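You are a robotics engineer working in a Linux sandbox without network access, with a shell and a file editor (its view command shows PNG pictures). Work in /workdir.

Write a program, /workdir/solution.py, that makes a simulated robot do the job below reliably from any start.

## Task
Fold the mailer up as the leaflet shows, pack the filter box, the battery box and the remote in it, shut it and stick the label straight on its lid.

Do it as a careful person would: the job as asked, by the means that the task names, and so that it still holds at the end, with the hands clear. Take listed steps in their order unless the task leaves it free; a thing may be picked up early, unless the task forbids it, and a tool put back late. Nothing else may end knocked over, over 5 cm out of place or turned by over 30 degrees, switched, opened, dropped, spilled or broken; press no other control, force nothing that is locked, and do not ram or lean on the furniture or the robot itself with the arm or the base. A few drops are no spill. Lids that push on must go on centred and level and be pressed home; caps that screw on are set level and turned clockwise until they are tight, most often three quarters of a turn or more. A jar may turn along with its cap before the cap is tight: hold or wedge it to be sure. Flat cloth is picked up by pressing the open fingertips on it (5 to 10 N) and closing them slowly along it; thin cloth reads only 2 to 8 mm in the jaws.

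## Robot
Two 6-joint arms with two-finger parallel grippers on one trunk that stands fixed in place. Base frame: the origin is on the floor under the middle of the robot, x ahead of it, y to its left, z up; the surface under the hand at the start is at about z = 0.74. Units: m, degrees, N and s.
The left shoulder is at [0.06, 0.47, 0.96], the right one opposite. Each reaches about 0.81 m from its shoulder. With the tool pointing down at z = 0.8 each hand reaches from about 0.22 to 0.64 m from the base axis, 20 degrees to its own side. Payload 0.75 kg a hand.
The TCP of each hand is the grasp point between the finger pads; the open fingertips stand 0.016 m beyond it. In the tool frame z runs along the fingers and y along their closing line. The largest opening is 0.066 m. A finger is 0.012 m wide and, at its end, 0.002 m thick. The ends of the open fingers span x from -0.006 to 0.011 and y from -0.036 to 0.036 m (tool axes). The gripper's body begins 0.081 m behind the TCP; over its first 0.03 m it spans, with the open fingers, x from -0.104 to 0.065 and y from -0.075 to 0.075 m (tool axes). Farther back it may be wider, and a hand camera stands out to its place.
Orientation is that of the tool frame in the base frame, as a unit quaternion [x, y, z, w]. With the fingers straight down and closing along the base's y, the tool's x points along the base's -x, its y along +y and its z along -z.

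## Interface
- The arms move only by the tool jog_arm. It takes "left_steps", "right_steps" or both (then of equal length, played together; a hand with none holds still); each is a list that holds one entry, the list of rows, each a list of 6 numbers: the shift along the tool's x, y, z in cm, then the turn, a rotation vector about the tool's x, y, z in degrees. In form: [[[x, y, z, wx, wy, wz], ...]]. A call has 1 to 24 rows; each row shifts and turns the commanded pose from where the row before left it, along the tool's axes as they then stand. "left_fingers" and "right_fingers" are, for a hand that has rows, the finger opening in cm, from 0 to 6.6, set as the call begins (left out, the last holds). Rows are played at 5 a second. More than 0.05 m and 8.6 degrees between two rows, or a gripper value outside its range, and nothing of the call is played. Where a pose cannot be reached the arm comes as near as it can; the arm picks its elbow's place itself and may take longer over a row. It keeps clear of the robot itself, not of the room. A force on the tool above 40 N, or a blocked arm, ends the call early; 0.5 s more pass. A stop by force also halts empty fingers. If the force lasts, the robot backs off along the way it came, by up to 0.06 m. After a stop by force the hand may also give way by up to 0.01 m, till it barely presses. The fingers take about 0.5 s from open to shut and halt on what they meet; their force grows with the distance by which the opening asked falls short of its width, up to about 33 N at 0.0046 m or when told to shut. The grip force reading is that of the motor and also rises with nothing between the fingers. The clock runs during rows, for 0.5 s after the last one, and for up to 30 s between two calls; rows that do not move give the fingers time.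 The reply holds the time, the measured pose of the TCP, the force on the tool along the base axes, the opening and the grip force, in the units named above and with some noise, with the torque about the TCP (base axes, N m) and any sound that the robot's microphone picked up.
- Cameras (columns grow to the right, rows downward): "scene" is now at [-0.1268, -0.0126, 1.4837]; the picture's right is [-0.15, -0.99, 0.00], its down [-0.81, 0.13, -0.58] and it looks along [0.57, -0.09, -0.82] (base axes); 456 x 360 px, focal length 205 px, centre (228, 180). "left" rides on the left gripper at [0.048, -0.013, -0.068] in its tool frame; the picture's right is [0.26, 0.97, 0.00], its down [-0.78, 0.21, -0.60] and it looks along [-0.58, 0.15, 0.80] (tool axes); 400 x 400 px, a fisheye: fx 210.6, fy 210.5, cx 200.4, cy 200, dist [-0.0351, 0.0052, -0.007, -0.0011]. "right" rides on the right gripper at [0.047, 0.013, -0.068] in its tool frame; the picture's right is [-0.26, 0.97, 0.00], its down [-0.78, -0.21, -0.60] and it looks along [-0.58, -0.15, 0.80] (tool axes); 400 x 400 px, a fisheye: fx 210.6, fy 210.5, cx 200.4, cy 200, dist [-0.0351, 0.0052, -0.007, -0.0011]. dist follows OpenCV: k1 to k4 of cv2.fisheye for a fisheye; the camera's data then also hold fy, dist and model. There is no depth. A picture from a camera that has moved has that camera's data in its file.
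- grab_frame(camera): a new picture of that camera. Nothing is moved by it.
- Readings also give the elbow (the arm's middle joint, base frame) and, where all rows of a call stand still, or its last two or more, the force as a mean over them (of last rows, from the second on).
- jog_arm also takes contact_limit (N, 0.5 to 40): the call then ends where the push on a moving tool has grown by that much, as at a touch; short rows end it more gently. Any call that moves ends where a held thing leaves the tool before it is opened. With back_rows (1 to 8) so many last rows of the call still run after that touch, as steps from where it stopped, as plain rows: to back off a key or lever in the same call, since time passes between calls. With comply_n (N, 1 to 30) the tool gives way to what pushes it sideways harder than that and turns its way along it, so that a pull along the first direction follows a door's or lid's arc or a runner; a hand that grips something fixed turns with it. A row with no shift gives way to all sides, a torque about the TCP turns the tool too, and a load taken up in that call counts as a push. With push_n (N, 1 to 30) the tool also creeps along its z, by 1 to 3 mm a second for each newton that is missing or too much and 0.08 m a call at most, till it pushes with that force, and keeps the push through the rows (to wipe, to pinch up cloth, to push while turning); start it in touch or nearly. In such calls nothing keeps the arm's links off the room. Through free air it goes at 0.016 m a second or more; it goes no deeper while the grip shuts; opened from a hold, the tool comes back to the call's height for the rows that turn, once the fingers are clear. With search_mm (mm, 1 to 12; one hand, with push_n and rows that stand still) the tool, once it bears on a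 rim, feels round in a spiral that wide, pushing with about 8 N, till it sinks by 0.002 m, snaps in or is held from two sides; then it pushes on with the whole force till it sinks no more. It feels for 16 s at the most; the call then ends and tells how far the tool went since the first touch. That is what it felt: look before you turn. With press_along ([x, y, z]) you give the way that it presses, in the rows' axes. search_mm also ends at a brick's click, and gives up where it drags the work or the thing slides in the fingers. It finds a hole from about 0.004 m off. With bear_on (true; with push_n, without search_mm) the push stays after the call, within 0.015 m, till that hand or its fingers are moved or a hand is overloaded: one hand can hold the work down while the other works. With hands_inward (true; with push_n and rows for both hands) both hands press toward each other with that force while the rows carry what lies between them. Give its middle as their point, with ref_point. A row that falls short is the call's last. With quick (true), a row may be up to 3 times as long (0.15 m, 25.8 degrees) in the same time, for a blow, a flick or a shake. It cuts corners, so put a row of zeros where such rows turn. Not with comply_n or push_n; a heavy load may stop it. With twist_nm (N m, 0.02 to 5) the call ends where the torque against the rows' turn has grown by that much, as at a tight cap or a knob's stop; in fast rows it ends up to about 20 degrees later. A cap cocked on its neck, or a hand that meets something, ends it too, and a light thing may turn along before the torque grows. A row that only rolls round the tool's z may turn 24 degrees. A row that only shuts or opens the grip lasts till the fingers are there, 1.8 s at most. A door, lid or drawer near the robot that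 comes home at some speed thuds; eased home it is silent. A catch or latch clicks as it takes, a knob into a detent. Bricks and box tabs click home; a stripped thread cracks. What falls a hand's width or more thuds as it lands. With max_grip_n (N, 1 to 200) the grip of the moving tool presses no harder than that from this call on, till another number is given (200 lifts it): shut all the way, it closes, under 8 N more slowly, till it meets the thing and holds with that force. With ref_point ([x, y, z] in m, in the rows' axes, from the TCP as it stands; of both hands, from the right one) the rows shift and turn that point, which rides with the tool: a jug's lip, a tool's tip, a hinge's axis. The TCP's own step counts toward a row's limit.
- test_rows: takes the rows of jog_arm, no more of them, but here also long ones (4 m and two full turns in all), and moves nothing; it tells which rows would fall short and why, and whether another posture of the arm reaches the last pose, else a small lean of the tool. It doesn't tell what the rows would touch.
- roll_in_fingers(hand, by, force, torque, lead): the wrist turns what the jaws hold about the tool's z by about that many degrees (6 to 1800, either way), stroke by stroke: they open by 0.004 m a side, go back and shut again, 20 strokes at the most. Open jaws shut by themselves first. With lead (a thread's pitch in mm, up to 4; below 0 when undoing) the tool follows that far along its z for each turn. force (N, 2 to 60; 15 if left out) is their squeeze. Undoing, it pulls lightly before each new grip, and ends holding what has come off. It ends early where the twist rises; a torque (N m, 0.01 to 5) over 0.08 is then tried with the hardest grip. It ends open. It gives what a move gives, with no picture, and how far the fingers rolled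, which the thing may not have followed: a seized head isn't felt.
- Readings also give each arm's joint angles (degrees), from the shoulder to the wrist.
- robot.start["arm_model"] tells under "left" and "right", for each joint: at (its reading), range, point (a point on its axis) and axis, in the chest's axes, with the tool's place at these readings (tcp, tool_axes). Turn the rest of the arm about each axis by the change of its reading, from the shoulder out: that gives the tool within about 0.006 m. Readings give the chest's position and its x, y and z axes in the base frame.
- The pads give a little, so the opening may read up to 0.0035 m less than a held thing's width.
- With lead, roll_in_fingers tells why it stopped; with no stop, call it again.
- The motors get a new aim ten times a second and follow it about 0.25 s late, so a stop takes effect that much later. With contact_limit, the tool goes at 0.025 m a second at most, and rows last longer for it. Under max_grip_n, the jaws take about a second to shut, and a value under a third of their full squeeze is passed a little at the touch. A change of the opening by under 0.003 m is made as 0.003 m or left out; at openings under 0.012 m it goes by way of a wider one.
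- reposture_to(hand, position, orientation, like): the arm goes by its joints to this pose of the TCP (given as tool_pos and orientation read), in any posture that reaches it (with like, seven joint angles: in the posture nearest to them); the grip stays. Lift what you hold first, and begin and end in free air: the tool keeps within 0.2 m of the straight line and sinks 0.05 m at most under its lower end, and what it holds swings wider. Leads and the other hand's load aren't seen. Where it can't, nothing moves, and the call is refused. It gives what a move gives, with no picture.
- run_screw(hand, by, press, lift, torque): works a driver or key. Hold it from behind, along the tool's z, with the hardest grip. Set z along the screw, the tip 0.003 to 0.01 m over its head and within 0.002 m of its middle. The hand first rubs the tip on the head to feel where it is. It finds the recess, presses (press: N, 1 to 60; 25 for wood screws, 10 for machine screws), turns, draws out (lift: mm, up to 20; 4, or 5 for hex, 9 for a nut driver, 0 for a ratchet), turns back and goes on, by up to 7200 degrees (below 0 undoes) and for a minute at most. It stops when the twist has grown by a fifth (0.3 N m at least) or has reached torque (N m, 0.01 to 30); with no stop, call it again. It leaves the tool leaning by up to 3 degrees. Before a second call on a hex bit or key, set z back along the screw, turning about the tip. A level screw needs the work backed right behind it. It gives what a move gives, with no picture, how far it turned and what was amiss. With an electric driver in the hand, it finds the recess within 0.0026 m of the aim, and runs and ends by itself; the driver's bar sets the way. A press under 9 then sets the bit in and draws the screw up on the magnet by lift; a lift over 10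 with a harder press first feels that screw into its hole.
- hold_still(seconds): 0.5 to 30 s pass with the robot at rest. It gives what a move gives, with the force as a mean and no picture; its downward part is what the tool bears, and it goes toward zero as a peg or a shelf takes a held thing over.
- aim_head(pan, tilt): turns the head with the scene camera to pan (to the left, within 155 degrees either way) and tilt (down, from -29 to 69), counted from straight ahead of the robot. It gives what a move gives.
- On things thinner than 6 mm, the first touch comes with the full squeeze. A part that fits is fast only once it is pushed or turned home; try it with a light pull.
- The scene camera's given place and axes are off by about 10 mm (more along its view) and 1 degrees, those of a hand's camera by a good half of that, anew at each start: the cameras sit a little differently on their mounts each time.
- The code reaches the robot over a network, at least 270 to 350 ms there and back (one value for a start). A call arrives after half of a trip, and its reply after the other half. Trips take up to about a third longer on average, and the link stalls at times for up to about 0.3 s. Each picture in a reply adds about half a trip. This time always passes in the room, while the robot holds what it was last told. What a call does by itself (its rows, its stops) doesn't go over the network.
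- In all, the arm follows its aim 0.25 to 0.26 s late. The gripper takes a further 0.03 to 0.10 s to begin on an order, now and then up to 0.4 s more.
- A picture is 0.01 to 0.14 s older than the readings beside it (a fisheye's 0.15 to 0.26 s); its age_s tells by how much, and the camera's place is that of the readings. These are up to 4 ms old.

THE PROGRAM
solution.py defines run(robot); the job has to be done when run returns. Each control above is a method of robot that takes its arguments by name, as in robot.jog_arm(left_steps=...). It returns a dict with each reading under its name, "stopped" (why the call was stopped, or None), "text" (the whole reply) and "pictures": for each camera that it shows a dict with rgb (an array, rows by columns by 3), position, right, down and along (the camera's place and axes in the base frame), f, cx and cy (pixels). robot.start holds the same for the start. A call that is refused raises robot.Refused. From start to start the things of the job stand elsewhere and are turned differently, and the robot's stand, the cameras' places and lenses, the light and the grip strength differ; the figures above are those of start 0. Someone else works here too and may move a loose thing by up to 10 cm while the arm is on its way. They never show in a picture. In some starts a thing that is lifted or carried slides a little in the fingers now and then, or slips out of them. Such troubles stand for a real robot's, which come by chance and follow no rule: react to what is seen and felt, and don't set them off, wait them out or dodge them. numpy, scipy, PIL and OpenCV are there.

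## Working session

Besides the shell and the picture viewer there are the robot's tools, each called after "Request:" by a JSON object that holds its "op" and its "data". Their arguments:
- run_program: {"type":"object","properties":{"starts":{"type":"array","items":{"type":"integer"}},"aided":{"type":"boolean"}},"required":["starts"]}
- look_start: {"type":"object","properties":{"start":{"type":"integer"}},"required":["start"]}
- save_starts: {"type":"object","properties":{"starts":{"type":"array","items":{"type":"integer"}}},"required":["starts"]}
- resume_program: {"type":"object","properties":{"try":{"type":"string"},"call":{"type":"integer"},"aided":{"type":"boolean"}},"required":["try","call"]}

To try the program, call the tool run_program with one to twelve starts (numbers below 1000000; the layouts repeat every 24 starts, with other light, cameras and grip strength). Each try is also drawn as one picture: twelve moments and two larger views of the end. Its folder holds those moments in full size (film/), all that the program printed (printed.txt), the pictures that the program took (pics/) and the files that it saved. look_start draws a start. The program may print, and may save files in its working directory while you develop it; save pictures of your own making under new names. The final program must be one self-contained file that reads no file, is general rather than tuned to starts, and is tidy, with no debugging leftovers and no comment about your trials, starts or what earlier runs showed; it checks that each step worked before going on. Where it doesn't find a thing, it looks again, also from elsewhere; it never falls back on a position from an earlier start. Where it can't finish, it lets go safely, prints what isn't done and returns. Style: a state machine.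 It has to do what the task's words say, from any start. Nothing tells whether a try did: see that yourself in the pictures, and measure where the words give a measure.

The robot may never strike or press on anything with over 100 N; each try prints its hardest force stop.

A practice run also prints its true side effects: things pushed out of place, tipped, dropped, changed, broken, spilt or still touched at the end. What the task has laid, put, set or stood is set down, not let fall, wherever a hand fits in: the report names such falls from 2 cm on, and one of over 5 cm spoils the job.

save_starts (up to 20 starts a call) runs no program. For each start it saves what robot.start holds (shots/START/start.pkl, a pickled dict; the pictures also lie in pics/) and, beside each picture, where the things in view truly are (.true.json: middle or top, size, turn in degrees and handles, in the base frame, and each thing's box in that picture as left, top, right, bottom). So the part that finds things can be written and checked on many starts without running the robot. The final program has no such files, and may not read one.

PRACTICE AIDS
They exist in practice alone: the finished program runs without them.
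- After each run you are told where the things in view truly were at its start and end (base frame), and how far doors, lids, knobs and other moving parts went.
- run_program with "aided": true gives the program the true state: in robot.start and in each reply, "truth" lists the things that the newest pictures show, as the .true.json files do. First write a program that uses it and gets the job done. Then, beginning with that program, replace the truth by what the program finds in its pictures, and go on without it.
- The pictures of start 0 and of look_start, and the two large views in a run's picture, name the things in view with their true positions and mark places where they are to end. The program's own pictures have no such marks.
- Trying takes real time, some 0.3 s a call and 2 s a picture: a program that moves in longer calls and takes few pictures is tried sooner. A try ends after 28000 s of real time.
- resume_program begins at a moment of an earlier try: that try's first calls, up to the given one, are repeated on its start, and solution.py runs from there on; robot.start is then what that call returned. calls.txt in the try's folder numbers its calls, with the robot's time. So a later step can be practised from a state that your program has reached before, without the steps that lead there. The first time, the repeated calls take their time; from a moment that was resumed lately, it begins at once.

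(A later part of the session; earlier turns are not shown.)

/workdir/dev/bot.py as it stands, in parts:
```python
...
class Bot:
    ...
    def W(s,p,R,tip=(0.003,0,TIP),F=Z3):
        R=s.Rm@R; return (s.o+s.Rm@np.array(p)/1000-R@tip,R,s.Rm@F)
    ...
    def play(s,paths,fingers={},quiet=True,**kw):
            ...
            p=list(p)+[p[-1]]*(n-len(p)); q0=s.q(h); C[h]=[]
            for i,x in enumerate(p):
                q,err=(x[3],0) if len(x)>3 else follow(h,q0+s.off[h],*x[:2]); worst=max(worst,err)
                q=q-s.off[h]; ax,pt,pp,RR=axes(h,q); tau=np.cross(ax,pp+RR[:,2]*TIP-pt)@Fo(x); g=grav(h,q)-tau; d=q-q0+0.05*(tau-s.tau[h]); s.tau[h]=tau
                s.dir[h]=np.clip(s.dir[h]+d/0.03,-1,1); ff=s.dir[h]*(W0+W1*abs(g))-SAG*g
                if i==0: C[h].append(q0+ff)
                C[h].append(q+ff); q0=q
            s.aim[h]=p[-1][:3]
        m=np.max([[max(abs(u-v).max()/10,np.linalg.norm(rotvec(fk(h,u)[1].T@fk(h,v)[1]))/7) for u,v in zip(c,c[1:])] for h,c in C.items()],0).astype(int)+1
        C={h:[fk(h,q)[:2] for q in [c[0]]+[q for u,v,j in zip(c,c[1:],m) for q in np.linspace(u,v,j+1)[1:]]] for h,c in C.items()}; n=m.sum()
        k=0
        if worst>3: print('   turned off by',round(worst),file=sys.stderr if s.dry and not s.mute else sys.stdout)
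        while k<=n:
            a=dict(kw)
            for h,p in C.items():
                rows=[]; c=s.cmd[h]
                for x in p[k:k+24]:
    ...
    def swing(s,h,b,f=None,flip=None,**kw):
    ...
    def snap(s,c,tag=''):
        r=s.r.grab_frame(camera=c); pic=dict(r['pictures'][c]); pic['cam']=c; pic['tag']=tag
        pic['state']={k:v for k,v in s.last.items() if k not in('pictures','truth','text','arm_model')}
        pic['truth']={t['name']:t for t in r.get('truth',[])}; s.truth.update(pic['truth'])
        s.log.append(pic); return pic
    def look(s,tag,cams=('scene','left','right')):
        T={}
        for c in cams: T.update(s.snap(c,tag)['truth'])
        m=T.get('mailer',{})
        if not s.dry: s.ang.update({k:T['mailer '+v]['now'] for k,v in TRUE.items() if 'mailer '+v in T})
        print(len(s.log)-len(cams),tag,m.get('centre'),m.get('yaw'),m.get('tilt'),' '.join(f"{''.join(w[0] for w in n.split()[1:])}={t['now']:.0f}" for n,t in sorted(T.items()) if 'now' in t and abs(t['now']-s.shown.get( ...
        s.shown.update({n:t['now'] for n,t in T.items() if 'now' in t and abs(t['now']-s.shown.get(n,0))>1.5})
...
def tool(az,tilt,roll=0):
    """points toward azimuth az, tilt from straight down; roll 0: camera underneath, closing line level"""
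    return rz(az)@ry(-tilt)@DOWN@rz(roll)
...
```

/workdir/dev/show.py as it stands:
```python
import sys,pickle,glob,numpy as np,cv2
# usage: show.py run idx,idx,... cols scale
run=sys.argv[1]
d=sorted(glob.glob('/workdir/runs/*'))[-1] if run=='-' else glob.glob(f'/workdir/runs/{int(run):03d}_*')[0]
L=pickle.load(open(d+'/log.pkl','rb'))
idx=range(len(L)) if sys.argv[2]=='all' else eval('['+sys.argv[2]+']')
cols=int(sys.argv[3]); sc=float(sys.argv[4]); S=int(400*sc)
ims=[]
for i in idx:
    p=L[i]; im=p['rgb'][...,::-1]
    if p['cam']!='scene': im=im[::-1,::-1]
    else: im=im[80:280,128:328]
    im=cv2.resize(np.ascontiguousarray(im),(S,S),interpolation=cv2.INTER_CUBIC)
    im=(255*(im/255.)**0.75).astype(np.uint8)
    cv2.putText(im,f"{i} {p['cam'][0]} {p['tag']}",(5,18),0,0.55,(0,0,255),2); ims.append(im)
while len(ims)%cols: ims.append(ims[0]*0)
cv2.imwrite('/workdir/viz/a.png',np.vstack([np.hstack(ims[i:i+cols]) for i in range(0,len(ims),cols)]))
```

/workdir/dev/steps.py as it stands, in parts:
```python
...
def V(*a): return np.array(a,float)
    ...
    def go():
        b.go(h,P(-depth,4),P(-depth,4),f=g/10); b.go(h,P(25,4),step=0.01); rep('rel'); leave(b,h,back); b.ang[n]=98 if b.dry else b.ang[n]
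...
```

```bash
cd /workdir && cat dev/steps.py; cat solution.py; cat dev/dry.py dev/coll.py
```

```text
from bot import *
EX=np.array([1.,0,0]); EY=np.array([0,1.,0])
def V(*a): return np.array(a,float)
def e(u): return V(cs(u),0,sn(u))
def start(b):
    b.go('right',(np.array([0.33,-0.25,1.0]),DOWN))
    b.drag(0.405,-0.02,-3)
def front(b):
    W=b.W; rep=b.rep
    HR=tool(-90,45,-90); hp=V(-20,65,2.5)
    b.go('left',W(hp+EZ*40,HR))
    t=(0.003,0.034,TIP); N=18
    P=lambda u,z=1.5,dn=0: W([-49,-70,z],tool(0,2.3-u,90),t,F=-EZ*dn)
    b.swing('right',P(0,25),f=6.6); b.go('right',P(0,5),P(0),P(0,dn=N),step=0.004)
    b.go('right',*[P(0,dn=N)]*6,f=0,max_grip_n=11); rep('shut',cams=['left'])
    b.go('right',*[P(u,dn=N) for u in range(3,46,3)]); rep('lift',cams=['left'])
    b.go('left',W(hp+EZ*5,HR)); b.go('left',W(hp,HR),W(hp,HR,F=-EZ*8),step=0.004)
    b.go('right',P(45),P(45,20),P(10,60),f=6.6,max_grip_n=200); rep('rel',cams=['left'])
    b.go('left',W(hp,HR),W(hp+EZ*20,HR)); rep('free'); b.setframe()
    R=tool(78,40,90); H=V(-51.5,-45,0); hp=V(32,-35,2.5)
    b.swing('right',W([-110,-60,70],R),f=0)
    b.go('left',W(hp+EZ*15,HR)); b.go('left',W(hp,HR),W(hp,HR,F=-EZ*14),step=0.004)
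    b.go('right',W([-124,-45,30],R),W([-122,-45,4],R))
    U=range(17,96,6)
    arc=lambda u: W(H+e(180-u)*62+V(-3,0,-15),R,F=EX*5*cs(u))
    b.both([W(hp,HR,F=-EZ*14-EX*3) for u in U],[arc(u) for u in U],step=0.005); rep('90')
    over=lambda u: W(H+e(180-u)*45+e(270-u)*(2.5+4*sn(u)),R)
    last=100
    for top,wait in ((140,0),(140,10),(160,0),(170,0)):
        b.go('right',*[over(u) for u in range(last,top+1,10)],step=0.006)
        if wait: b.r.hold_still(seconds=wait)
        rep(f'over{top}',cams=['right','left'])
        b.go('right',*[over(u) for u in range(top,49,-10)],step=0.01); rep('rel',cams=['right','left']); last=60
    b.go('right',W([-100,-60,100],R)); b.go('left',W(hp,HR),W(hp+EZ*20,HR),W([20,120,100],HR)); rep('front'); b.setframe()
def about(b,p,R,pivot,Q,F=Z3,shift=Z3,tip=(0.003,0,TIP)):
    pivot=V(*pivot); return b.W(pivot+Q@(V(*p)-pivot)+shift,Q@R,tip,F=F)
def handle(h,wall,z=32,y=45,tilt=30,roll=180):
    s=SIDE[h]; Q=ry(wall-90); R=Q@tool(-90*s,tilt,roll)
    return V(-51.5,0,0)+Q@V(0,s*y,32)-R[:,2]*(z-32),R
def on(b,panel,ang,p,R,F=Z3,tip=(0.003,0,TIP)):
    Q,t=place(ang)[panel]; return b.W(Q@V(*p)+t,Q@R,tip,F=F)
def other(h): return 'left' if h=='right' else 'right'
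def home(h): return V(0.33,0.22*SIDE[h],0.93)
def backed(a,d): return (a[0]-a[1][:,2]*d/1000,a[1])
def leave(b,h,d=70,f=None):
    a=b.aim[h]; b.go(h,a[:2],a[:2],backed(a,d),f=f); b.go(h,(home(h),a[1]))
def come(b,h,a,d=70,f=None,flip=None):
    b.swing(h,(home(h),a[1]),f=f,flip=flip); b.go(h,backed(a,d)); b.go(h,a,step=0.01)
def press(b,h,p=(12,45),N=14):
    s=SIDE[h]; R=tool(-60*s,15,0); p=V(p[0],p[1]*s,2.5); come(b,h,b.W(p+EZ*12,R),100,0); b.go(h,b.W(p,R),b.W(p,R,F=-EZ*N),step=0.004)
def up(b,h,d=(0,0,90),f=None):
    a=b.aim[h]; b.go(h,a[:2],a[:2],(a[0]+b.Rm@V(*d)/1000,a[1]),f=f)
def Hd(b,h,lift=0,roll=0,N=0,wall=86):
    s=SIDE[h]; return about(b,*handle(h,wall,36,33,24,180),(-51.5,33*s,0),rx(-roll*s),shift=EZ*lift,F=-EZ*N)
def grab(b,h):
    b.free=('front',); w=b.ang['front']; come(b,h,Hd(b,h,wall=w),70,4.5); b.go(h,*[Hd(b,h,wall=w)]*3,f=0); assert b.dry or b.last[h+'_finger_gap']>0.001
def back(b):
    W=b.W; rep=lambda t: b.rep(t,'left',['scene','left']); b.ang['front']=84; n='left back ear'
    grab(b,'right'); b.o[0]=0.365; b.Rm=rz(5); b.go('right',Hd(b,'right',24,6),step=0.01)
    R=tool(-115,90,-90); R0=rx(45)@R
    S=lambda y: W((88,y,38),R0)
    come(b,'left',S(165),30,6.6,True); rep('tilted')
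    G=lambda u,z=0,tip=TIPV: on(b,n,{'back':u,n:np.interp(u,[0,65,115,141],[45,0,0,-25])},(88,100,0),R,tip=tip)
    b.go('left',S(96),step=0.01); rep('under'); b.free=('front','left back ear','left wing')
    b.go('left',*[S(96)]*3,f=0); rep('shut'); assert b.dry or b.last['left_finger_gap']>0.001
    b.both([G(10)],[Hd(b,'right')]); rep('down')
    b.go('left',*[G(u) for u in range(15,46,5)]); rep('b45')
    b.go('left',*[G(u) for u in range(50,91,5)]); rep('b90'); b.ang['back']=90; leave(b,'right',70,3); rep('alone'); b.ang['back']=0
    b.go('left',*[G(u) for u in range(95,121,5)]); rep('b120')
    b.go('left',*[G(u) for u in range(123,145,3)]); b.r.hold_still(seconds=6); rep('b144')
    b.go('left',*[G(u) for u in range(136,83,-4)]); rep('b84')
    b.ang['back']=84; leave(b,'left',f=3); rep('rel'); b.setframe()
def crease(b,h,n,at,R,r=30,depth=25,gap=0,stay=False,flip=None,back=60,g=33,give=0):
    par,H,d,_=PANELS[n]; H=V(*H)+V(abs(d[1]),abs(d[0]))*at; rep=lambda t: b.rep(t,h,[h]); fr=b.free; b.free=fr+(n,)
    Q,t=place(b.ang)[par]; P=lambda o,m: b.W(Q@V(*(H+V(*d)*o),m)+t,R)
    A=lambda u: P(r*cs(u)+5*sn(u),r*sn(u)-6*cs(u)-g/2-1+give*np.clip(u/20,0,1))
    come(b,h,A(-25),back,g/10,flip); b.go(h,*[A(u) for u in range(-20,91,10)]); rep('s90'); b.need(n,60)
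    b.go(h,P(-depth,4),step=0.006); rep('in'); b.go(h,*[P(-depth,1+gap/2)]*4,f=gap/10); b.r.hold_still(seconds=4); rep('pinch')
    def go():
        b.go(h,P(-depth,4),P(-depth,4),f=g/10); b.go(h,P(25,4),step=0.01); rep('rel'); leave(b,h,back); b.ang[n]=98 if b.dry else b.ang[n]
    if stay: return go
    go(); b.free=fr
def ears(b,h):
    s=SIDE[h]; crease(b,h,h+' front ear',-72,tool(-90*s,48,0),depth=20); crease(b,h,h+' back ear',78,tool(-90*s,62,0),depth=13,back=40)
def side(b,h):
    W=b.W; s=SIDE[h]; o=other(h); rep=lambda t: b.rep(t,h,[h])
    b.go(o,Hd(b,o,35,12,wall=90),step=0.01)
    R=tool(-72*s,46,0)
    come(b,h,W((-20,s*230,62),R),30,0); rep('tilted')
    b.go(h,W((-20,s*198,62),R),step=0.01)
    A=lambda u: W((-20,s*(88.2+112*cs(u)+3*sn(u)),112*sn(u)-3*cs(u)),R)
    b.both([A(34),A(34)],[Hd(b,o,wall=90),Hd(b,o,N=8,wall=90)],step=0.01) if s>0 else b.both([Hd(b,o,wall=90),Hd(b,o,N=8,wall=90)],[A(34),A(34)],step=0.01); rep('held')
    b.go(h,*[A(u) for u in range(40,91,5)]); rep('a90'); b.need(h+' outer',70)
    B=lambda u: W((-20,s*(88.2-49*sn(u)+3*cs(u)),63+49*cs(u)+3*sn(u)),R)
    b.go(h,*[B(u) for u in range(10,101,10)]); b.r.hold_still(seconds=4); rep('b100')
    leave(b,h); rep('rel')
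def roll(b,h):
    W=b.W; s=SIDE[h]; o=other(h); rep=lambda t: b.rep(t,h,[h]); b.free=('front','ear'); b.look('roll'); b.setframe()
    R=tool(0,18,180); sg=-s*np.sign(R[1,1]); P=lambda y,z,g=66,F=Z3: W((0,s*y,z),R,(0.003,sg*g/2000,TIP),F=F)
    come(b,h,P(125,110),50,6.6)
    b.go(h,P(110,105),P(70,100),P(50,85),P(40,78),P(38,65),step=0.01); rep('r0')
    for u in range(10,91,10):
        r=np.interp(u,[0,30,90],[43,42,53]); y=81.4-r*cs(u)-1.5*sn(u); g=np.interp(u,[30,60,90],[102,96,90.2])-y
        b.go(h,P(y,63-r*sn(u)+2*cs(u),g),f=g/10)
    rep('r90'); b.go(h,*[P(y,9,g)]*3,f=0); rep('g0')
    b.go(h,P(y,10,g),P(y,10,g),f=3); leave(b,h); rep('rel'); b.need(h+' outer',85); b.ang.update({h+' outer':90,h+' top':80,h+' inner':100})
def flaps(b):
    W=b.W; b.free=('lid','left wing')
    G=W((51.5,48,122),tool(-90,75,0)); come(b,'left',G,95,3.5); b.go('left',G,G,f=0); b.look('lid'); b.setframe()
    crease(b,'right','tuck',-10,tool(90,35,180),r=42,depth=22,gap=14,g=60,give=10)
    done=crease(b,'right','right wing',165,tool(90,75,0),r=38,depth=25,g=56,give=8,stay=True,back=40)
    b.go('left',G,G,f=2); b.go('left',backed(G,110)); b.go('left',W((90,160,140),tool(-90,75,0))); b.free=('lid','wing'); b.look('swap'); b.setframe()
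    crease(b,'left','left wing',165,tool(-90,75,0),r=38,depth=25,g=56,give=8,back=40); done(); b.free=()
def shut(b):
    W=b.W; rep=lambda t: b.rep(t,'right',['scene','right']); b.free=('lid','tuck','left top','left outer','left inner'); b.look('shut'); b.setframe()
    L=tool(-90,35,-90); T=lambda z,N=0: W((15,85,z),L,F=-EZ*N)
    come(b,'left',T(75),50,0); b.go('left',T(66),T(65,22),step=0.004)
    def P(l,d,t,g,up=0,N=0):
        R=ry(-t)@tool(90,28,0); return W(V(51.5,15,62.8)+V(-sn(l),0,cs(l))*(99.5-d)+V(cs(l),0,sn(l))*(1.5+up),R,(-0.003,np.sign(R[0,1])*g/2000,TIP),F=-EZ*N)
    come(b,'right',P(0,0,0,36,8),50,3.6); b.go('right',P(0,14,0,36,6),P(0,14,0,36),step=0.005); g=36; rep('l0')
    for l in range(15,46,15): b.ang['lid']=l-7; b.go('right',*[P(u,14+u*16/45,u*12/45,36) for u in range(l-10,l+1,5)]); rep(f'l{l}'); b.need('lid',l-15)
    for l in (53,58,63,68): b.ang['lid']=l; b.go('right',P(l,30,l-33,g)); rep(f'l{l}'); b.need('lid',l-15)
    for k in (.25,.5,.75,1): b.go('right',P(68+22*k,30-20*k,35-30*k,g)); rep(f'k{k}')
    for N in (6,12,20): b.go('right',*[P(90,10,5,g,N=N)]*3); rep(f'N{N}')
    up(b,'right'); rep('up'); leave(b,'left'); leave(b,'right'); b.look('end')
import sys; sys.path.insert(0,'/workdir/dev')
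from steps import *
def run(robot):
    sys.stdout=open("out.txt","w",buffering=1)
    b=Bot(robot,OFF2)
    try: body(b)
    except Exception as e:
        if b.dry: raise
        import traceback; print([f.lineno for f in traceback.extract_tb(e.__traceback__)],repr(e)); b.look('err')
    finally: b.save()
def body(b):
    W=b.W
    b.look('s'); o0,R0=np.array([.341,.008,.7415]),rz(-3); T=b.truth['label']; b.o=np.array(T['centre']); b.Rm=rz(T['yaw']+90); h='right'; b.free=('',)
    def rep(t): b.rep(t,h,[h]); print('     ',{k:v for k,v in b.truth['label'].items() if k not in('name','box')})
    R=tool(0,45,-90)
    b.swing(h,W((-50,0,60),R),f=3); b.go(h,W((-48,0,6),R),W((-22,0,0),R),step=0.01); rep('at')
    b.go(h,*[W((-22,0,0),R)]*4,f=0); rep('shut')
    for p in ((-21,0,5),(-19,0,12),(-14,0,22),(-8,0,35),(0,0,50),(0,0,80)): b.go(h,W(p,R),step=0.003); rep(str(p))
    b.o,b.Rm=o0,R0; b.go(h,W((-20,-20,160),R)); rep('over')
    b.swing('left',W((0,130,130),tool(-90,60,0)),f=6.6); b.look('side',['left'])
    for t in (20,70): b.go(h,W((-20,-20,160),tool(0,t,-90))); rep(str(t)); b.look('side',['left'])
import sys,pickle,json,runpy,os,traceback; sys.path.insert(0,'/workdir/dev')
from coll import *
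o=sys.stdout
class Fake:
    Refused=RuntimeError; dry=True; seen={}
    def __init__(s,st):
        s.start=pickle.load(open(f'/workdir/shots/{st}/start.pkl','rb')); T={}
        for c in ['scene','left','right']:
            for t in json.load(open(f'/workdir/shots/{st}/pics/000_{c}.true.json'))['things']: T[t['name']]=t
        if len(sys.argv)>2:
            import glob
            for p in pickle.load(open(glob.glob(f'/workdir/runs/{sys.argv[2]}_*/log.pkl')[0],'rb')): T.update(p['truth']); s.start.update(p['state'])
        s.start['truth']=list(T.values()); s.d=dict(s.start); s.d['text']='clock'; s.P={}; s.off={h:np.zeros(6) for h in HANDS}
        for h in HANDS: s.put(h,np.array(s.d[h+'_tool_pos']),Rot.from_quat(s.d[h+'_orientation']).as_matrix())
    def q(s,h): return np.delete(s.d[h+'_joint angles'],2)
    def put(s,h,p,R):
        s.P[h]=(p,R); q0=s.q(h); Q=[ik(h,p,R,f) for f in (0,1)]
        q=min(Q,key=lambda q:np.abs(q-q0).sum())
        s.d[h+'_tool_pos']=list(p); s.d[h+'_orientation']=list(Rot.from_matrix(R).as_quat()); s.d[h+'_joint angles']=list(np.insert(q,2,0))
    def reposture_to(s,hand,position,orientation,like=None): s.d[hand+'_joint angles']=like; s.put(hand,np.array(position),Rot.from_quat(orientation).as_matrix()); return dict(s.d)
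    def jog_arm(s,**k):
        worst={}
        for h in HANDS:
            if h+'_fingers' in k: s.d[h+'_finger_gap']=k[h+'_fingers']/100
        for i in range(max(len(k.get(h+'_steps',[[]])[0]) for h in HANDS)):
            c={}
            for h in HANDS:
                if h+'_steps' not in k: continue
                r=k[h+'_steps'][0][i]
                assert np.linalg.norm(r[:3])<5 and np.linalg.norm(r[3:])<8.6,r
                p,R=s.P[h]; q0=s.q(h); s.put(h,p+R@r[:3]/100,R@turn(r[3:])); q=s.q(h)
                if q[2]<40: c[h[0]+'-elbow']=(round(q[2]-40),'')
                if abs(q[4])<12: c[h[0]+'-sing']=(round(abs(q[4])-12),'')
                if q[1]>66: c[h[0]+'-q2']=(round(70-q[1]),'')
                if abs(q-q0).max()>25: c[h[0]+'-jump']=(-round(abs(q-q0).max()),f'q5={q[4]:.0f}')
            S={h:(*fk(h,s.q(h)+s.off[h])[:2],s.d[h+'_finger_gap']*1000) for h in HANDS}
            if s.bot.mute: continue
            c.update(check(S)); c.update(check_box(S,s.bot)); c={k:v for k,v in c.items() if 'items' not in k}
            for n,v in c.items():
                if v[0]<8 and (n not in worst or v<worst[n]): worst[n]=v
        worst={k:v for k,v in worst.items() if s.seen.get(k)!=v}; s.seen.update(worst)
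        if worst: print([f.lineno for f in traceback.extract_stack() if os.path.basename(f.filename) in('solution.py','steps.py')][-2:],worst,file=o)
        return dict(s.d)
    def grab_frame(s,camera): return s.start
    def hold_still(s,**k): return dict(s.d)
    aim_head=hold_still
os.chdir('/tmp'); sys.stdout=open('/tmp/dry.txt','w')
try: runpy.run_path('/workdir/solution.py')['run'](Fake(int(sys.argv[1]))); print('dry ok',file=o)
except Exception as e:
    print([f'{os.path.basename(f.filename)}:{f.lineno}' for f in traceback.extract_tb(e.__traceback__)],repr(e),file=o)
from kin import *
from scipy.spatial import ConvexHull
import itertools,functools
def box(x,y,z): return np.array(list(itertools.product(x,y,z)),float)
@functools.lru_cache(None)
def pieces(g):
    P={}
    for s in (1,-1):
        P['f+' if s>0 else 'f-']=np.vstack([box((-3,9),(s*g/2,s*(g/2+2)),(16,)),box((-26,26),(s*g/2,s*(g/2+27)),(-46,)),box((-20,20),(s*g/2,s*(g/2+27)),(-80,))])
    P['rail']=box((-24,24),(-77,77),(-80,-110)); P['cam']=box((24,65),(-22,22),(-72,-105)); P['brk']=box((-115,-24),(-24,24),(-90,-150)); P['wrist']=box((-30,30),(-30,30),(-110,-215))
    out={}
    for n,V in P.items():
        H=ConvexHull(V); E={tuple(sorted((s[i],s[i-1]))) for s in H.simplices for i in range(3)}
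        out[n]=(V,np.unique(H.equations.round(6),axis=0),np.vstack([np.linspace(V[a],V[b],int(np.linalg.norm(V[a]-V[b])/10)+2) for a,b in E]))
    return out
FEED=[np.array([436,-311,777.]),rz(14)]
def check(S):
    """S: hand -> (p m,R,gap mm). returns {what: (clearance mm, part)}"""
    o={}
    def put(k,d,n):
        if k not in o or d<o[k][0]: o[k]=(round(float(d)),n)
    for h,(p,R,g) in S.items():
        for n,(V,eq,pts) in pieces(round(g)).items():
            X=pts@R.T+p*1000
            if n[0]!='f': put(h[0]+'-table',X[:,2].min()-740,n)
            put(h[0]+'-plate',np.maximum(X[:,0]-185,X[:,2]-833).min(),n)
            put(h[0]+'-feeder',(abs((X-FEED[0])@FEED[1])-(60,60,38)).max(1).min(),n); put(h[0]+'-items',np.maximum(200-X[:,1],X[:,2]-766).min(),n)
            for h2,(p2,R2,g2) in S.items():
                if h2==h or np.linalg.norm(p-p2)>0.4: continue
                Y=(X-p2*1000)@R2
                for n2,(_,eq2,_) in pieces(round(g2)).items(): put('hands',(Y@eq2[:,:3].T+eq2[:,3]).max(1).min(),f'{h[0]}.{n}/{n2}')
    return o
from mailer import PANELS,place
import cv2
def _pts(poly):
    P=np.array(poly,np.float32); g=[(x,y) for x in np.arange(P[:,0].min(),P[:,0].max(),10) for y in np.arange(P[:,1].min(),P[:,1].max(),10) if cv2.pointPolygonTest(P,(float(x),float(y)),False)>0]
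    e=[np.linspace(a,c,int(np.linalg.norm(a-c)/6)+2) for a,c in zip(P,np.roll(P,1,0))]
    X=np.vstack(e+([g] if g else [])); return np.c_[X,np.zeros(len(X))]
PTS={n:_pts(v[3]) for n,v in PANELS.items()}
def check_box(S,b):
    o={}; T=place(b.ang)
    for pn,X in PTS.items():
        if any(k in pn for k in b.free): continue
        Q,t=T[pn]; X=(X@Q.T+t)
        if X[:,2].max()<5: continue
        X=X@b.Rm.T+b.o*1000
        for h,(p,R,g) in S.items():
            Y=(X-p*1000)@R
            for n,(_,eq,_) in pieces(round(g)).items():
                d=(Y@eq[:,:3].T+eq[:,3]).max(1).min(); k=f'{h[0]}:{pn}'
                if d<8 and (k not in o or d<o[k][0]): o[k]=(round(float(d)),n)
    return o
```

```bash
cd /workdir && d=$(ls -d runs/051*) && cut -c1-260 $d/out.txt | head -40; python dev/show.py 051 "5,6,8,10,11,12" 3 1.4; cat shots/2/pics/000_scene.true.json | python -c "
import json,sys
for t in json.load(sys.stdin)['things']:
    if 'label' in t['name'] or 'feed' in t['name']: print(t)"
```

```text
1 s None None None fw=89 llw=101 low=90 lwt=95 l=90 riw=97 row=90 rwt=82 tf=89
t929 [-24.3  -0.3  -0.9] [-10.  -4.   4.] 0.0299 4 at None None None 
      {'centre': [0.389, -0.322, 0.815], 'size': [0.09, 0.07, 0.0], 'yaw': -76.0, 'tilt': 0, 'foot_top_z': [0.815, 0.816]}
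t932 [-24.1  -1.2  -1.3] [-14.  -6.  16.] 0.0061 5 shut None None None 
      {'centre': [0.389, -0.322, 0.816], 'size': [0.09, 0.07, 0.0], 'yaw': -76.0, 'tilt': 0, 'foot_top_z': [0.815, 0.818]}
t934 [-19.4  -1.   10.2] [-9. -5.  0.] 0.0 6 (-21, 0, 5) None None None 
      {'centre': [0.389, -0.322, 0.823], 'size': [0.09, 0.07, 0.0], 'yaw': -76.0, 'tilt': 0, 'foot_top_z': [0.815, 0.832]}
t936 [-19.4  -0.9  10.5] [  4.   2. -17.] 0.0 7 (-19, 0, 12) None None None 
      {'centre': [0.389, -0.322, 0.824], 'size': [0.09, 0.07, 0.0], 'yaw': -76.0, 'tilt': 0, 'foot_top_z': [0.815, 0.832]}
t938 [-20.3  -0.7  11.1] [  1.   5. -25.] 0.0 8 (-14, 0, 22) None None None 
      {'centre': [0.388, -0.323, 0.824], 'size': [0.09, 0.07, 0.0], 'yaw': -76.0, 'tilt': 0, 'foot_top_z': [0.815, 0.833]}
t940 [-15.4  -1.3  22.4] [  1.   5. -24.] 0.0 9 (-8, 0, 35) None None None 
      {'centre': [0.393, -0.322, 0.833], 'size': [0.09, 0.07, 0.0], 'yaw': -76.0, 'tilt': 6, 'foot_top_z': [0.822, 0.844]}
t943 [-7.  -1.  35.8] [  2.   6. -21.] 0.0 10 (0, 0, 50) None None None 
      {'centre': [0.401, -0.32, 0.844], 'size': [0.09, 0.07, 0.0], 'yaw': -76.0, 'tilt': 13, 'foot_top_z': [0.829, 0.858]}
t946 [-7.9 -0.3 62. ] [  3.   5. -18.] 0.0 11 (0, 0, 80) None None None 
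      {'centre': [0.398, -0.32, 0.863], 'size': [0.09, 0.07, 0.0], 'yaw': -76.0, 'tilt': 32, 'foot_top_z': [0.842, 0.884]}
t951 [-19.9 -29.8 138.8] [ -5. -27. -13.] 0.0009 12 over [0.323, 0.08, 0.742] -86.0 0 rlw=103
      {'centre': [0.328, -0.046, 0.866], 'size': [0.09, 0.07, 0.0], 'yaw': -137.0, 'tilt': 37, 'foot_top_z': [0.832, 0.9]}
   ! ['stopped in row 4 (right hand): the held thing left the tool; the commanded pose is now the measured one']
13 side [0.327, 0.103, 0.742] -87.0 0 bw=91 liw=84 l=87 tf=93
t962 [-20.5 -23.1 150.1] [ -9. -18.  -2.] 0.0 14 20 None None None 
      {'centre': [0.312, 0.003, 0.815], 'size': [0.09, 0.07, 0.0], 'yaw': 180.0, 'tilt': 0, 'foot_top_z': [0.815, 0.816]}
15 side None None None 
t966 [-20.3 -23.7 149.4] [2. 4. 3.] 0.0 16 70 None None None 
      {'centre': [0.312, 0.003, 0.815], 'size': [0.09, 0.07, 0.0], 'yaw': 180.0, 'tilt': 0, 'foot_top_z': [0.815, 0.816]}
17 side None None None 
{'name': 'label', 'centre': [0.389, -0.322, 0.815], 'size': [0.09, 0.07, 0.0], 'yaw': -76.0, 'tilt': 0, 'foot_top_z': [0.815, 0.816], 'box': [289, 127, 316, 144]}
```

View /workdir/viz/a.png

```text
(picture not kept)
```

```bash
cd /workdir; python - <<E
import json
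for s in range(24):
    T={}
    for c in ['scene','left','right']:
        for t in json.load(open(f'shots/{s}/pics/000_{c}.true.json'))['things']: T[t['name']]=t
    l=T['label']; print(s,l['centre'],(l['yaw']+90+90)%180-90, [ (n,t.get('centre'),t.get('size')) for n,t in T.items() if not n.startswith('mailer') and n not in('label','filter box','battery box','remote')][:3] if s<3 else '')
E
cat runs/051*/calls.txt | tail -42 | cut -c1-200; ls runs/051* tools
```

```text
0 [0.371, -0.388, 0.815] 36.0 []
1 [0.379, -0.392, 0.815] 27.0 [('order board', [0.369, 0.346, 0.744], [0.14, 0.26, 0.008])]
2 [0.389, -0.322, 0.815] 14.0 [('order board', [0.449, 0.345, 0.744], [0.14, 0.26, 0.008])]
3 [0.335, -0.422, 0.815] -2.0 
4 [0.3, -0.369, 0.815] -8.0 
5 [0.306, -0.354, 0.815] 0.0 
6 [0.323, -0.501, 0.815] 10.0 
7 [0.373, -0.392, 0.815] -1.0 
8 [0.322, -0.478, 0.815] 9.0 
9 [0.328, -0.378, 0.815] 18.0 
10 [0.375, -0.331, 0.815] -32.0 
11 [0.311, -0.388, 0.815] 34.0 
12 [0.323, -0.321, 0.815] 15.0 
13 [0.34, -0.462, 0.815] -16.0 
14 [0.325, -0.332, 0.815] -17.0 
15 [0.318, -0.374, 0.815] 9.0 
16 [0.335, -0.388, 0.815] 10.0 
17 [0.379, -0.434, 0.815] -4.0 
18 [0.317, -0.408, 0.815] 7.0 
19 [0.388, -0.356, 0.815] -6.0 
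20 [0.359, -0.431, 0.815] -18.0 
21 [0.323, -0.404, 0.815] -35.0 
22 [0.338, -0.363, 0.815] -18.0 
23 [0.402, -0.36, 0.815] 37.0 
542 909.0 s jog_arm
543 911.2 s jog_arm
544 913.5 s jog_arm
545 916.7 s jog_arm
546 917.0 s grab_frame
547 917.5 s grab_frame
548 917.9 s grab_frame
549 919.1 s reposture_to
550 920.1 s reposture_to
551 920.4 s grab_frame
552 920.9 s grab_frame
553 921.3 s grab_frame
554 921.8 s grab_frame
555 926.5 s jog_arm
556 929.3 s jog_arm
557 929.6 s grab_frame
558 931.6 s jog_arm
559 931.9 s grab_frame
560 933.5 s jog_arm
561 933.8 s grab_frame
562 935.5 s jog_arm
563 935.9 s grab_frame
564 937.8 s jog_arm
565 938.1 s grab_frame
566 940.3 s jog_arm
567 940.6 s grab_frame
568 942.9 s jog_arm
569 943.2 s grab_frame
570 946.4 s jog_arm
571 946.7 s grab_frame
572 951.3 s jog_arm
573 951.6 s grab_frame
574 953.6 s jog_arm
575 954.7 s reposture_to
576 959.5 s jog_arm
577 959.8 s grab_frame
578 962.2 s jog_arm
579 962.5 s grab_frame
580 962.9 s grab_frame
581 966.1 s jog_arm
582 966.4 s grab_frame
583 966.8 s grab_frame
runs/051_start2:
calls.txt
film
film.png
log.pkl
out.txt
pics
printed.txt
solution.py

tools:
```

```bash
cd /workdir && dev/mq <<'E'
b.look('s'); T=b.truth['label']; b.o=np.array(T['centre']); b.Rm=rz(T['yaw']+90); h='right'; b.free=('',)
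def rep(t): b.rep(t,h,[h]); print('     ',[v for k,v in b.truth['label'].items() if k not in('name','box')])
R=tool(0,65,-90)
b.swing(h,W((-50,0,80),R),f=3); b.go(h,W((-48,0,6),R),W((-23,0,0),R),step=0.01); rep('at')
b.swing('left',W((-30,130,20),tool(-90,60,180)),f=6.6); b.look('side',['left'])
b.go(h,*[W((-23,0,0),R)]*4,f=0); rep('shut');b.look('side',['left'])
for p in ((-28,0,1),(-34,0,2),(-42,0,3),(-52,0,5)): b.go(h,W(p,R),step=0.002); rep(str(p));b.look('side',['left'])
b.o=np.array(b.truth['label']['centre'][:2]+[.815])
for t,p in ((40,(-18,0,8)),(10,(-12,0,14)),(-10,(-5,0,18)),(-20,(8,0,22)),(-20,(20,0,30)),(-20,(35,0,45)),(-10,(40,0,80))): b.go(h,W(p,tool(0,t,-90)),step=0.003); rep(str(p));b.look('side',['left'])
E
python dev/dry.py 2
```

```text
[6, 17] {'l-sing': (-1, '')}
[6, 19] {'r-plate': (6, 'rail')}
[6, 21] {'r-sing': (-10, '')}
['dry.py:48', 'solution.py:6', 'solution.py:21', 'bot.py:106', 'bot.py:69', 'bot.py:14', 'dry.py:30'] AssertionError([2.430379838896894, -0.04830340534195042, -0.6803323877889057, -3.614850683570939, 7.846157662896566, 3.9047647537155514])   turned off by 24
   turned off by 36
```

```bash
cd /workdir && sed -i 's|/7) for u,v in zip(c,c\[1:\])|/6) for u,v in zip(c,c[1:])|' dev/bot.py && dev/mq <<'E'
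b.look('s'); T=b.truth['label']; b.o=np.array(T['centre']); b.Rm=rz(T['yaw']+90); h='right'; b.free=('',)
def rep(t): b.rep(t,h,[h]); print('     ',[v for k,v in b.truth['label'].items() if k not in('name','box')])
R=tool(0,62,-90)
b.swing(h,W((-50,0,80),R),f=3); b.go(h,W((-48,0,6),R),W((-23,0,0),R),step=0.01); rep('at')
b.swing('left',W((-30,130,20),tool(-90,60,180)),f=6.6); b.look('side',['left'])
b.go(h,*[W((-23,0,0),R)]*4,f=0); rep('shut');b.look('side',['left'])
for p in ((-28,0,1),(-34,0,2),(-42,0,3),(-52,0,8),(-62,0,20)): b.go(h,W(p,R),step=0.002); rep(str(p));b.look('side',['left'])
E
python dev/dry.py 2
```

```text
[6, 17] {'l-sing': (-1, '')}
[6, 19] {'r-plate': (5, 'rail')}
[6, 19] {'r-plate': (-4, 'rail')}
dry ok
```

Request:
{"op": "run_program", "data": {"starts": [2], "aided": true}}

```text
start 2: the program ran to its end; ended at 38 s after 31 calls; force stops 0; side effects: order label is still touched; picture: runs/052_start2/film.png
truly, at the start (base frame, m): mailer middle [0.347, 0.01, 0.741], turned -69.0 degrees; filter box middle [0.444, 0.343, 0.756], turned 108.0 degrees; mailer inside top [0.351, 0.011, 0.743], turned -69.0 degrees; battery box middle [0.368, 0.319, 0.756], turned 115.0 degrees; remote middle [0.518, 0.367, 0.756], turned 102.0 degrees; label middle [0.389, -0.322, 0.815], turned -76.0 degrees; order board middle [0.449, 0.345, 0.744], turned 108.0 degrees; mailer left lid wing middle [0.465, 0.162, 0.741], turned to 0.0 degrees (shut 90.0, open 0.0); mailer left back ear middle [0.385, 0.139, 0.741], turned to 0.0 degrees (shut 90.0, open 0.0); mailer front wall middle [0.27, -0.02, 0.741], turned to 0.0 degrees (shut 90.0, open 0.0); mailer left inner wall middle [0.28, 0.186, 0.741], turned to -0.0 degrees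 (shut 90.0, open 0.0); mailer left front ear middle [0.233, 0.081, 0.741], turned to -0.0 degrees (shut 90.0, open 0.0); mailer left wall top middle [0.292, 0.154, 0.741], turned to -0.0 degrees (shut 90.0, open 0.0); mailer right front ear middle [0.309, -0.12, 0.741], turned to -0.0 degrees (shut 90.0, open 0.0); mailer left outer wall middle [0.304, 0.122, 0.741], turned to -0.0 degrees (shut 90.0, open 0.0); mailer right outer wall middle [0.39, -0.102, 0.741], turned to -0.0 degrees (shut 90.0, open 0.0)
truly, at the end (base frame, m): mailer middle [0.347, 0.01, 0.741], turned -69.0 degrees; filter box middle [0.444, 0.343, 0.756], turned 108.0 degrees; mailer inside top [0.351, 0.011, 0.743], turned -69.0 degrees; battery box middle [0.368, 0.319, 0.756], turned 115.0 degrees; remote middle [0.518, 0.367, 0.756], turned 102.0 degrees; label middle [0.347, -0.333, 0.824], turned -76.0 degrees; label feeder middle [0.392, -0.322, 0.779], turned -76.0 degrees; mailer right front ear middle [0.309, -0.12, 0.741], turned to -0.0 degrees (shut 90.0, open 0.0); mailer right inner wall middle [0.414, -0.167, 0.741], turned to -0.0 degrees (shut 90.0, open 0.0); mailer right wall top middle [0.402, -0.135, 0.741], turned to -0.0 degrees (shut 90.0, open 0.0); mailer right outer wall middle [0.39, -0.102, 0.741], turned to -0.0 degrees (shut 90.0, open 0.0); mailer front wall middle [0.27, -0.02, 0.741], turned to 0.0 degrees (shut 90.0, open 0.0); mailer back wall middle [0.425, 0.039, 0.741], turned to -0.0 degrees (shut 90.0, open 0.0); mailer right lid wing middle [0.536, -0.025, 0.741], turned to 0.0 degrees (shut 90.0, open 0.0); mailer left front ear middle [0.233, 0.081, 0.741], turned to -0.0 degrees (shut 90.0, open 0.0); mailer left outer wall middle [0.304,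 0.122, 0.741], turned to -0.0 degrees (shut 90.0, open 0.0)
truly, parts that move: mailer left lid wing turns from 90 (shut) to 0 (open) degrees: 0 at the start, 0 to 0 on the way, 0 at the end; mailer left back ear turns from 90 (shut) to 0 (open) degrees: 0 at the start, 0 to 0 on the way, 0 at the end; mailer front wall turns from 90 (shut) to 0 (open) degrees: 0 at the start, 0 to 0 on the way, 0 at the end; mailer left inner wall turns from 90 (shut) to 0 (open) degrees: -0 at the start, -0 to -0 on the way, -0 at the end; mailer left front ear turns from 90 (shut) to 0 (open) degrees: -0 at the start, -0 to -0 on the way, -0 at the end; mailer left wall top turns from 90 (shut) to 0 (open) degrees: -0 at the start, -0 to -0 on the way, -0 at the end; mailer right front ear turns from 90 (shut) to 0 (open) degrees: -0 at the start, -0 to -0 on the way, -0 at the end; mailer left outer wall turns from 90 (shut) to 0 (open) degrees: -0 at the start, -0 to -0 on the way, -0 at the end
```

```bash
cd /workdir && dev/o "4,5,6,7,11,14,15,17" 4 1
```

```text
1 s [0.347, 0.01, 0.741] -69.0 0 
t12 [-24.1  -0.4  -0.9] [-7. -4.  8.] 0.0299 4 at [0.347, 0.01, 0.741] -69.0 0 
      [[0.389, -0.322, 0.815], [0.09, 0.07, 0.0], -76.0, 0, [0.815, 0.816]]
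5 side [0.347, 0.01, 0.741] -69.0 0 
t22 [-20.7  -0.1   6.3] [ 1.  4. -3.] 0.0 6 shut [0.347, 0.01, 0.741] -69.0 0 
      [[0.389, -0.322, 0.82], [0.09, 0.07, 0.0], -76.0, 0, [0.815, 0.826]]
7 side [0.347, 0.01, 0.741] -69.0 0 
t25 [-21.1  -0.2   6.6] [ 18.   9. -16.] 0.0 8 (-28, 0, 1) [0.347, 0.01, 0.741] -69.0 0 
      [[0.389, -0.322, 0.821], [0.09, 0.07, 0.0], -76.0, 0, [0.815, 0.826]]
9 side [0.347, 0.01, 0.741] -69.0 0 
t28 [-28.2   0.9   6.7] [ 16.   6. -10.] 0.0 10 (-34, 0, 2) [0.347, 0.01, 0.741] -69.0 0 
      [[0.382, -0.323, 0.821], [0.09, 0.07, 0.0], -76.0, 0, [0.815, 0.826]]
11 side [0.347, 0.01, 0.741] -69.0 0 
t30 [-36.3   1.6   7. ] [ 18.   6. -16.] 0.0 12 (-42, 0, 3) [0.347, 0.01, 0.741] -69.0 0 
      [[0.374, -0.324, 0.821], [0.09, 0.07, 0.0], -77.0, 0, [0.815, 0.826]]
13 side [0.347, 0.01, 0.741] -69.0 0 
t34 [-49.2   1.7   7.5] [ 14.   7. -21.] 0.0 14 (-52, 0, 8) [0.347, 0.01, 0.741] -69.0 0 
      [[0.362, -0.327, 0.821], [0.09, 0.07, 0.0], -76.0, 0, [0.815, 0.827]]
15 side [0.347, 0.01, 0.741] -69.0 0 
t37 [-64.7  -0.3  11.3] [  9.   4. -34.] 0.0 16 (-62, 0, 20) [0.347, 0.01, 0.741] -69.0 0 
      [[0.347, -0.333, 0.824], [0.09, 0.07, 0.0], -76.0, 2, [0.817, 0.831]]
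17 side [0.347, 0.01, 0.741] -69.0 0 
31 37.8 s grab_frame
```

View /workdir/viz/a.png

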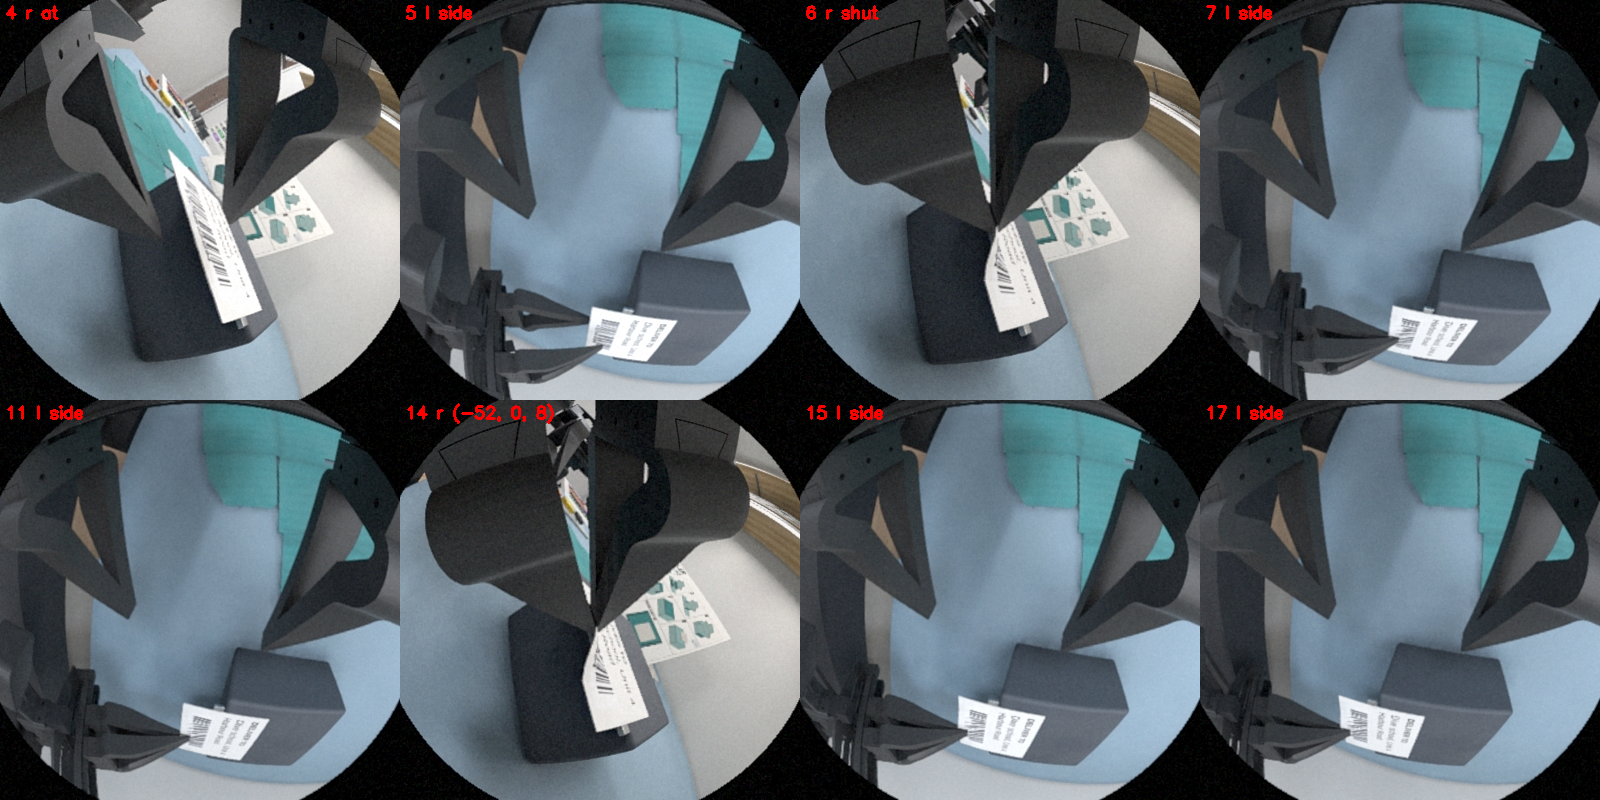

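```bash
cd /workdir && dev/mq <<'E'
b.look('s'); T=b.truth['label']; b.o=np.array(T['centre']); b.Rm=rz(T['yaw']+90); h='right'; b.free=('',)
def rep(t): b.rep(t,h,[h]); print('     ',[v for k,v in b.truth['label'].items() if k not in('name','box','size')]); b.snap('left',t)
def P(a,d=0,H=(-11.7,0,0),F=0):
    Q=ry(a); return W(V(*H)+Q@V(-10-d,0,0),Q@tool(-40,90,-90),F=Q@V(-F,0,0))
b.swing(h,P(40,70),f=3); b.go(h,P(40,25,(-11.7,0,-12)),P(40,0,(-11.7,0,-3)),step=0.01)
b.swing('left',W((40,130,20),tool(-90,60,180)),f=6.6); rep('at')
b.go(h,*[P(40)]*4,f=0); rep('shut')
for a in (60,80,100,120): b.go(h,P(a-10),P(a),step=0.003); rep(str(a))
for d in (4,8,14,22,35,50): b.go(h,P(120,d),step=0.002); rep('d'+str(d))
E
python dev/dry.py 2
```

```text
[6, 17] {'r-elbow': (-13, '')}
[6, 18] {'hands': (1, 'r.brk/f+')}
[6, 19] {'hands': (-5, 'r.brk/f+')}
[6, 20] {'hands': (-13, 'r.brk/f+'), 'r-feeder': (3, 'f+')}
[6, 20] {'hands': (-17, 'l.f+/brk'), 'r-feeder': (6, 'f+')}
[6, 20] {'hands': (-23, 'l.f+/brk')}
[6, 20] {'r-feeder': (7, 'f-')}
[6, 21] {'hands': (-19, 'l.f+/brk')}
[6, 21] {'hands': (-15, 'l.f+/brk')}
[6, 21] {'hands': (-12, 'l.f+/brk')}
[6, 21] {'hands': (-16, 'r.brk/cam')}
dry ok
```

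```bash
cd /workdir && sed -i "s|b.swing('left',W((40,130,20),tool(-90,60,180)),f=6.6); ||; s|; b.snap('left',t)||; s|P(40,70)|P(40,50)|; s|tool(-40,90,-90)|tool(-25,90,-90)|" solution.py && python dev/dry.py 2
```

```text
[6, 17] {'r-elbow': (-13, '')}
[6, 20] {'r-feeder': (4, 'f+')}
dry ok
```

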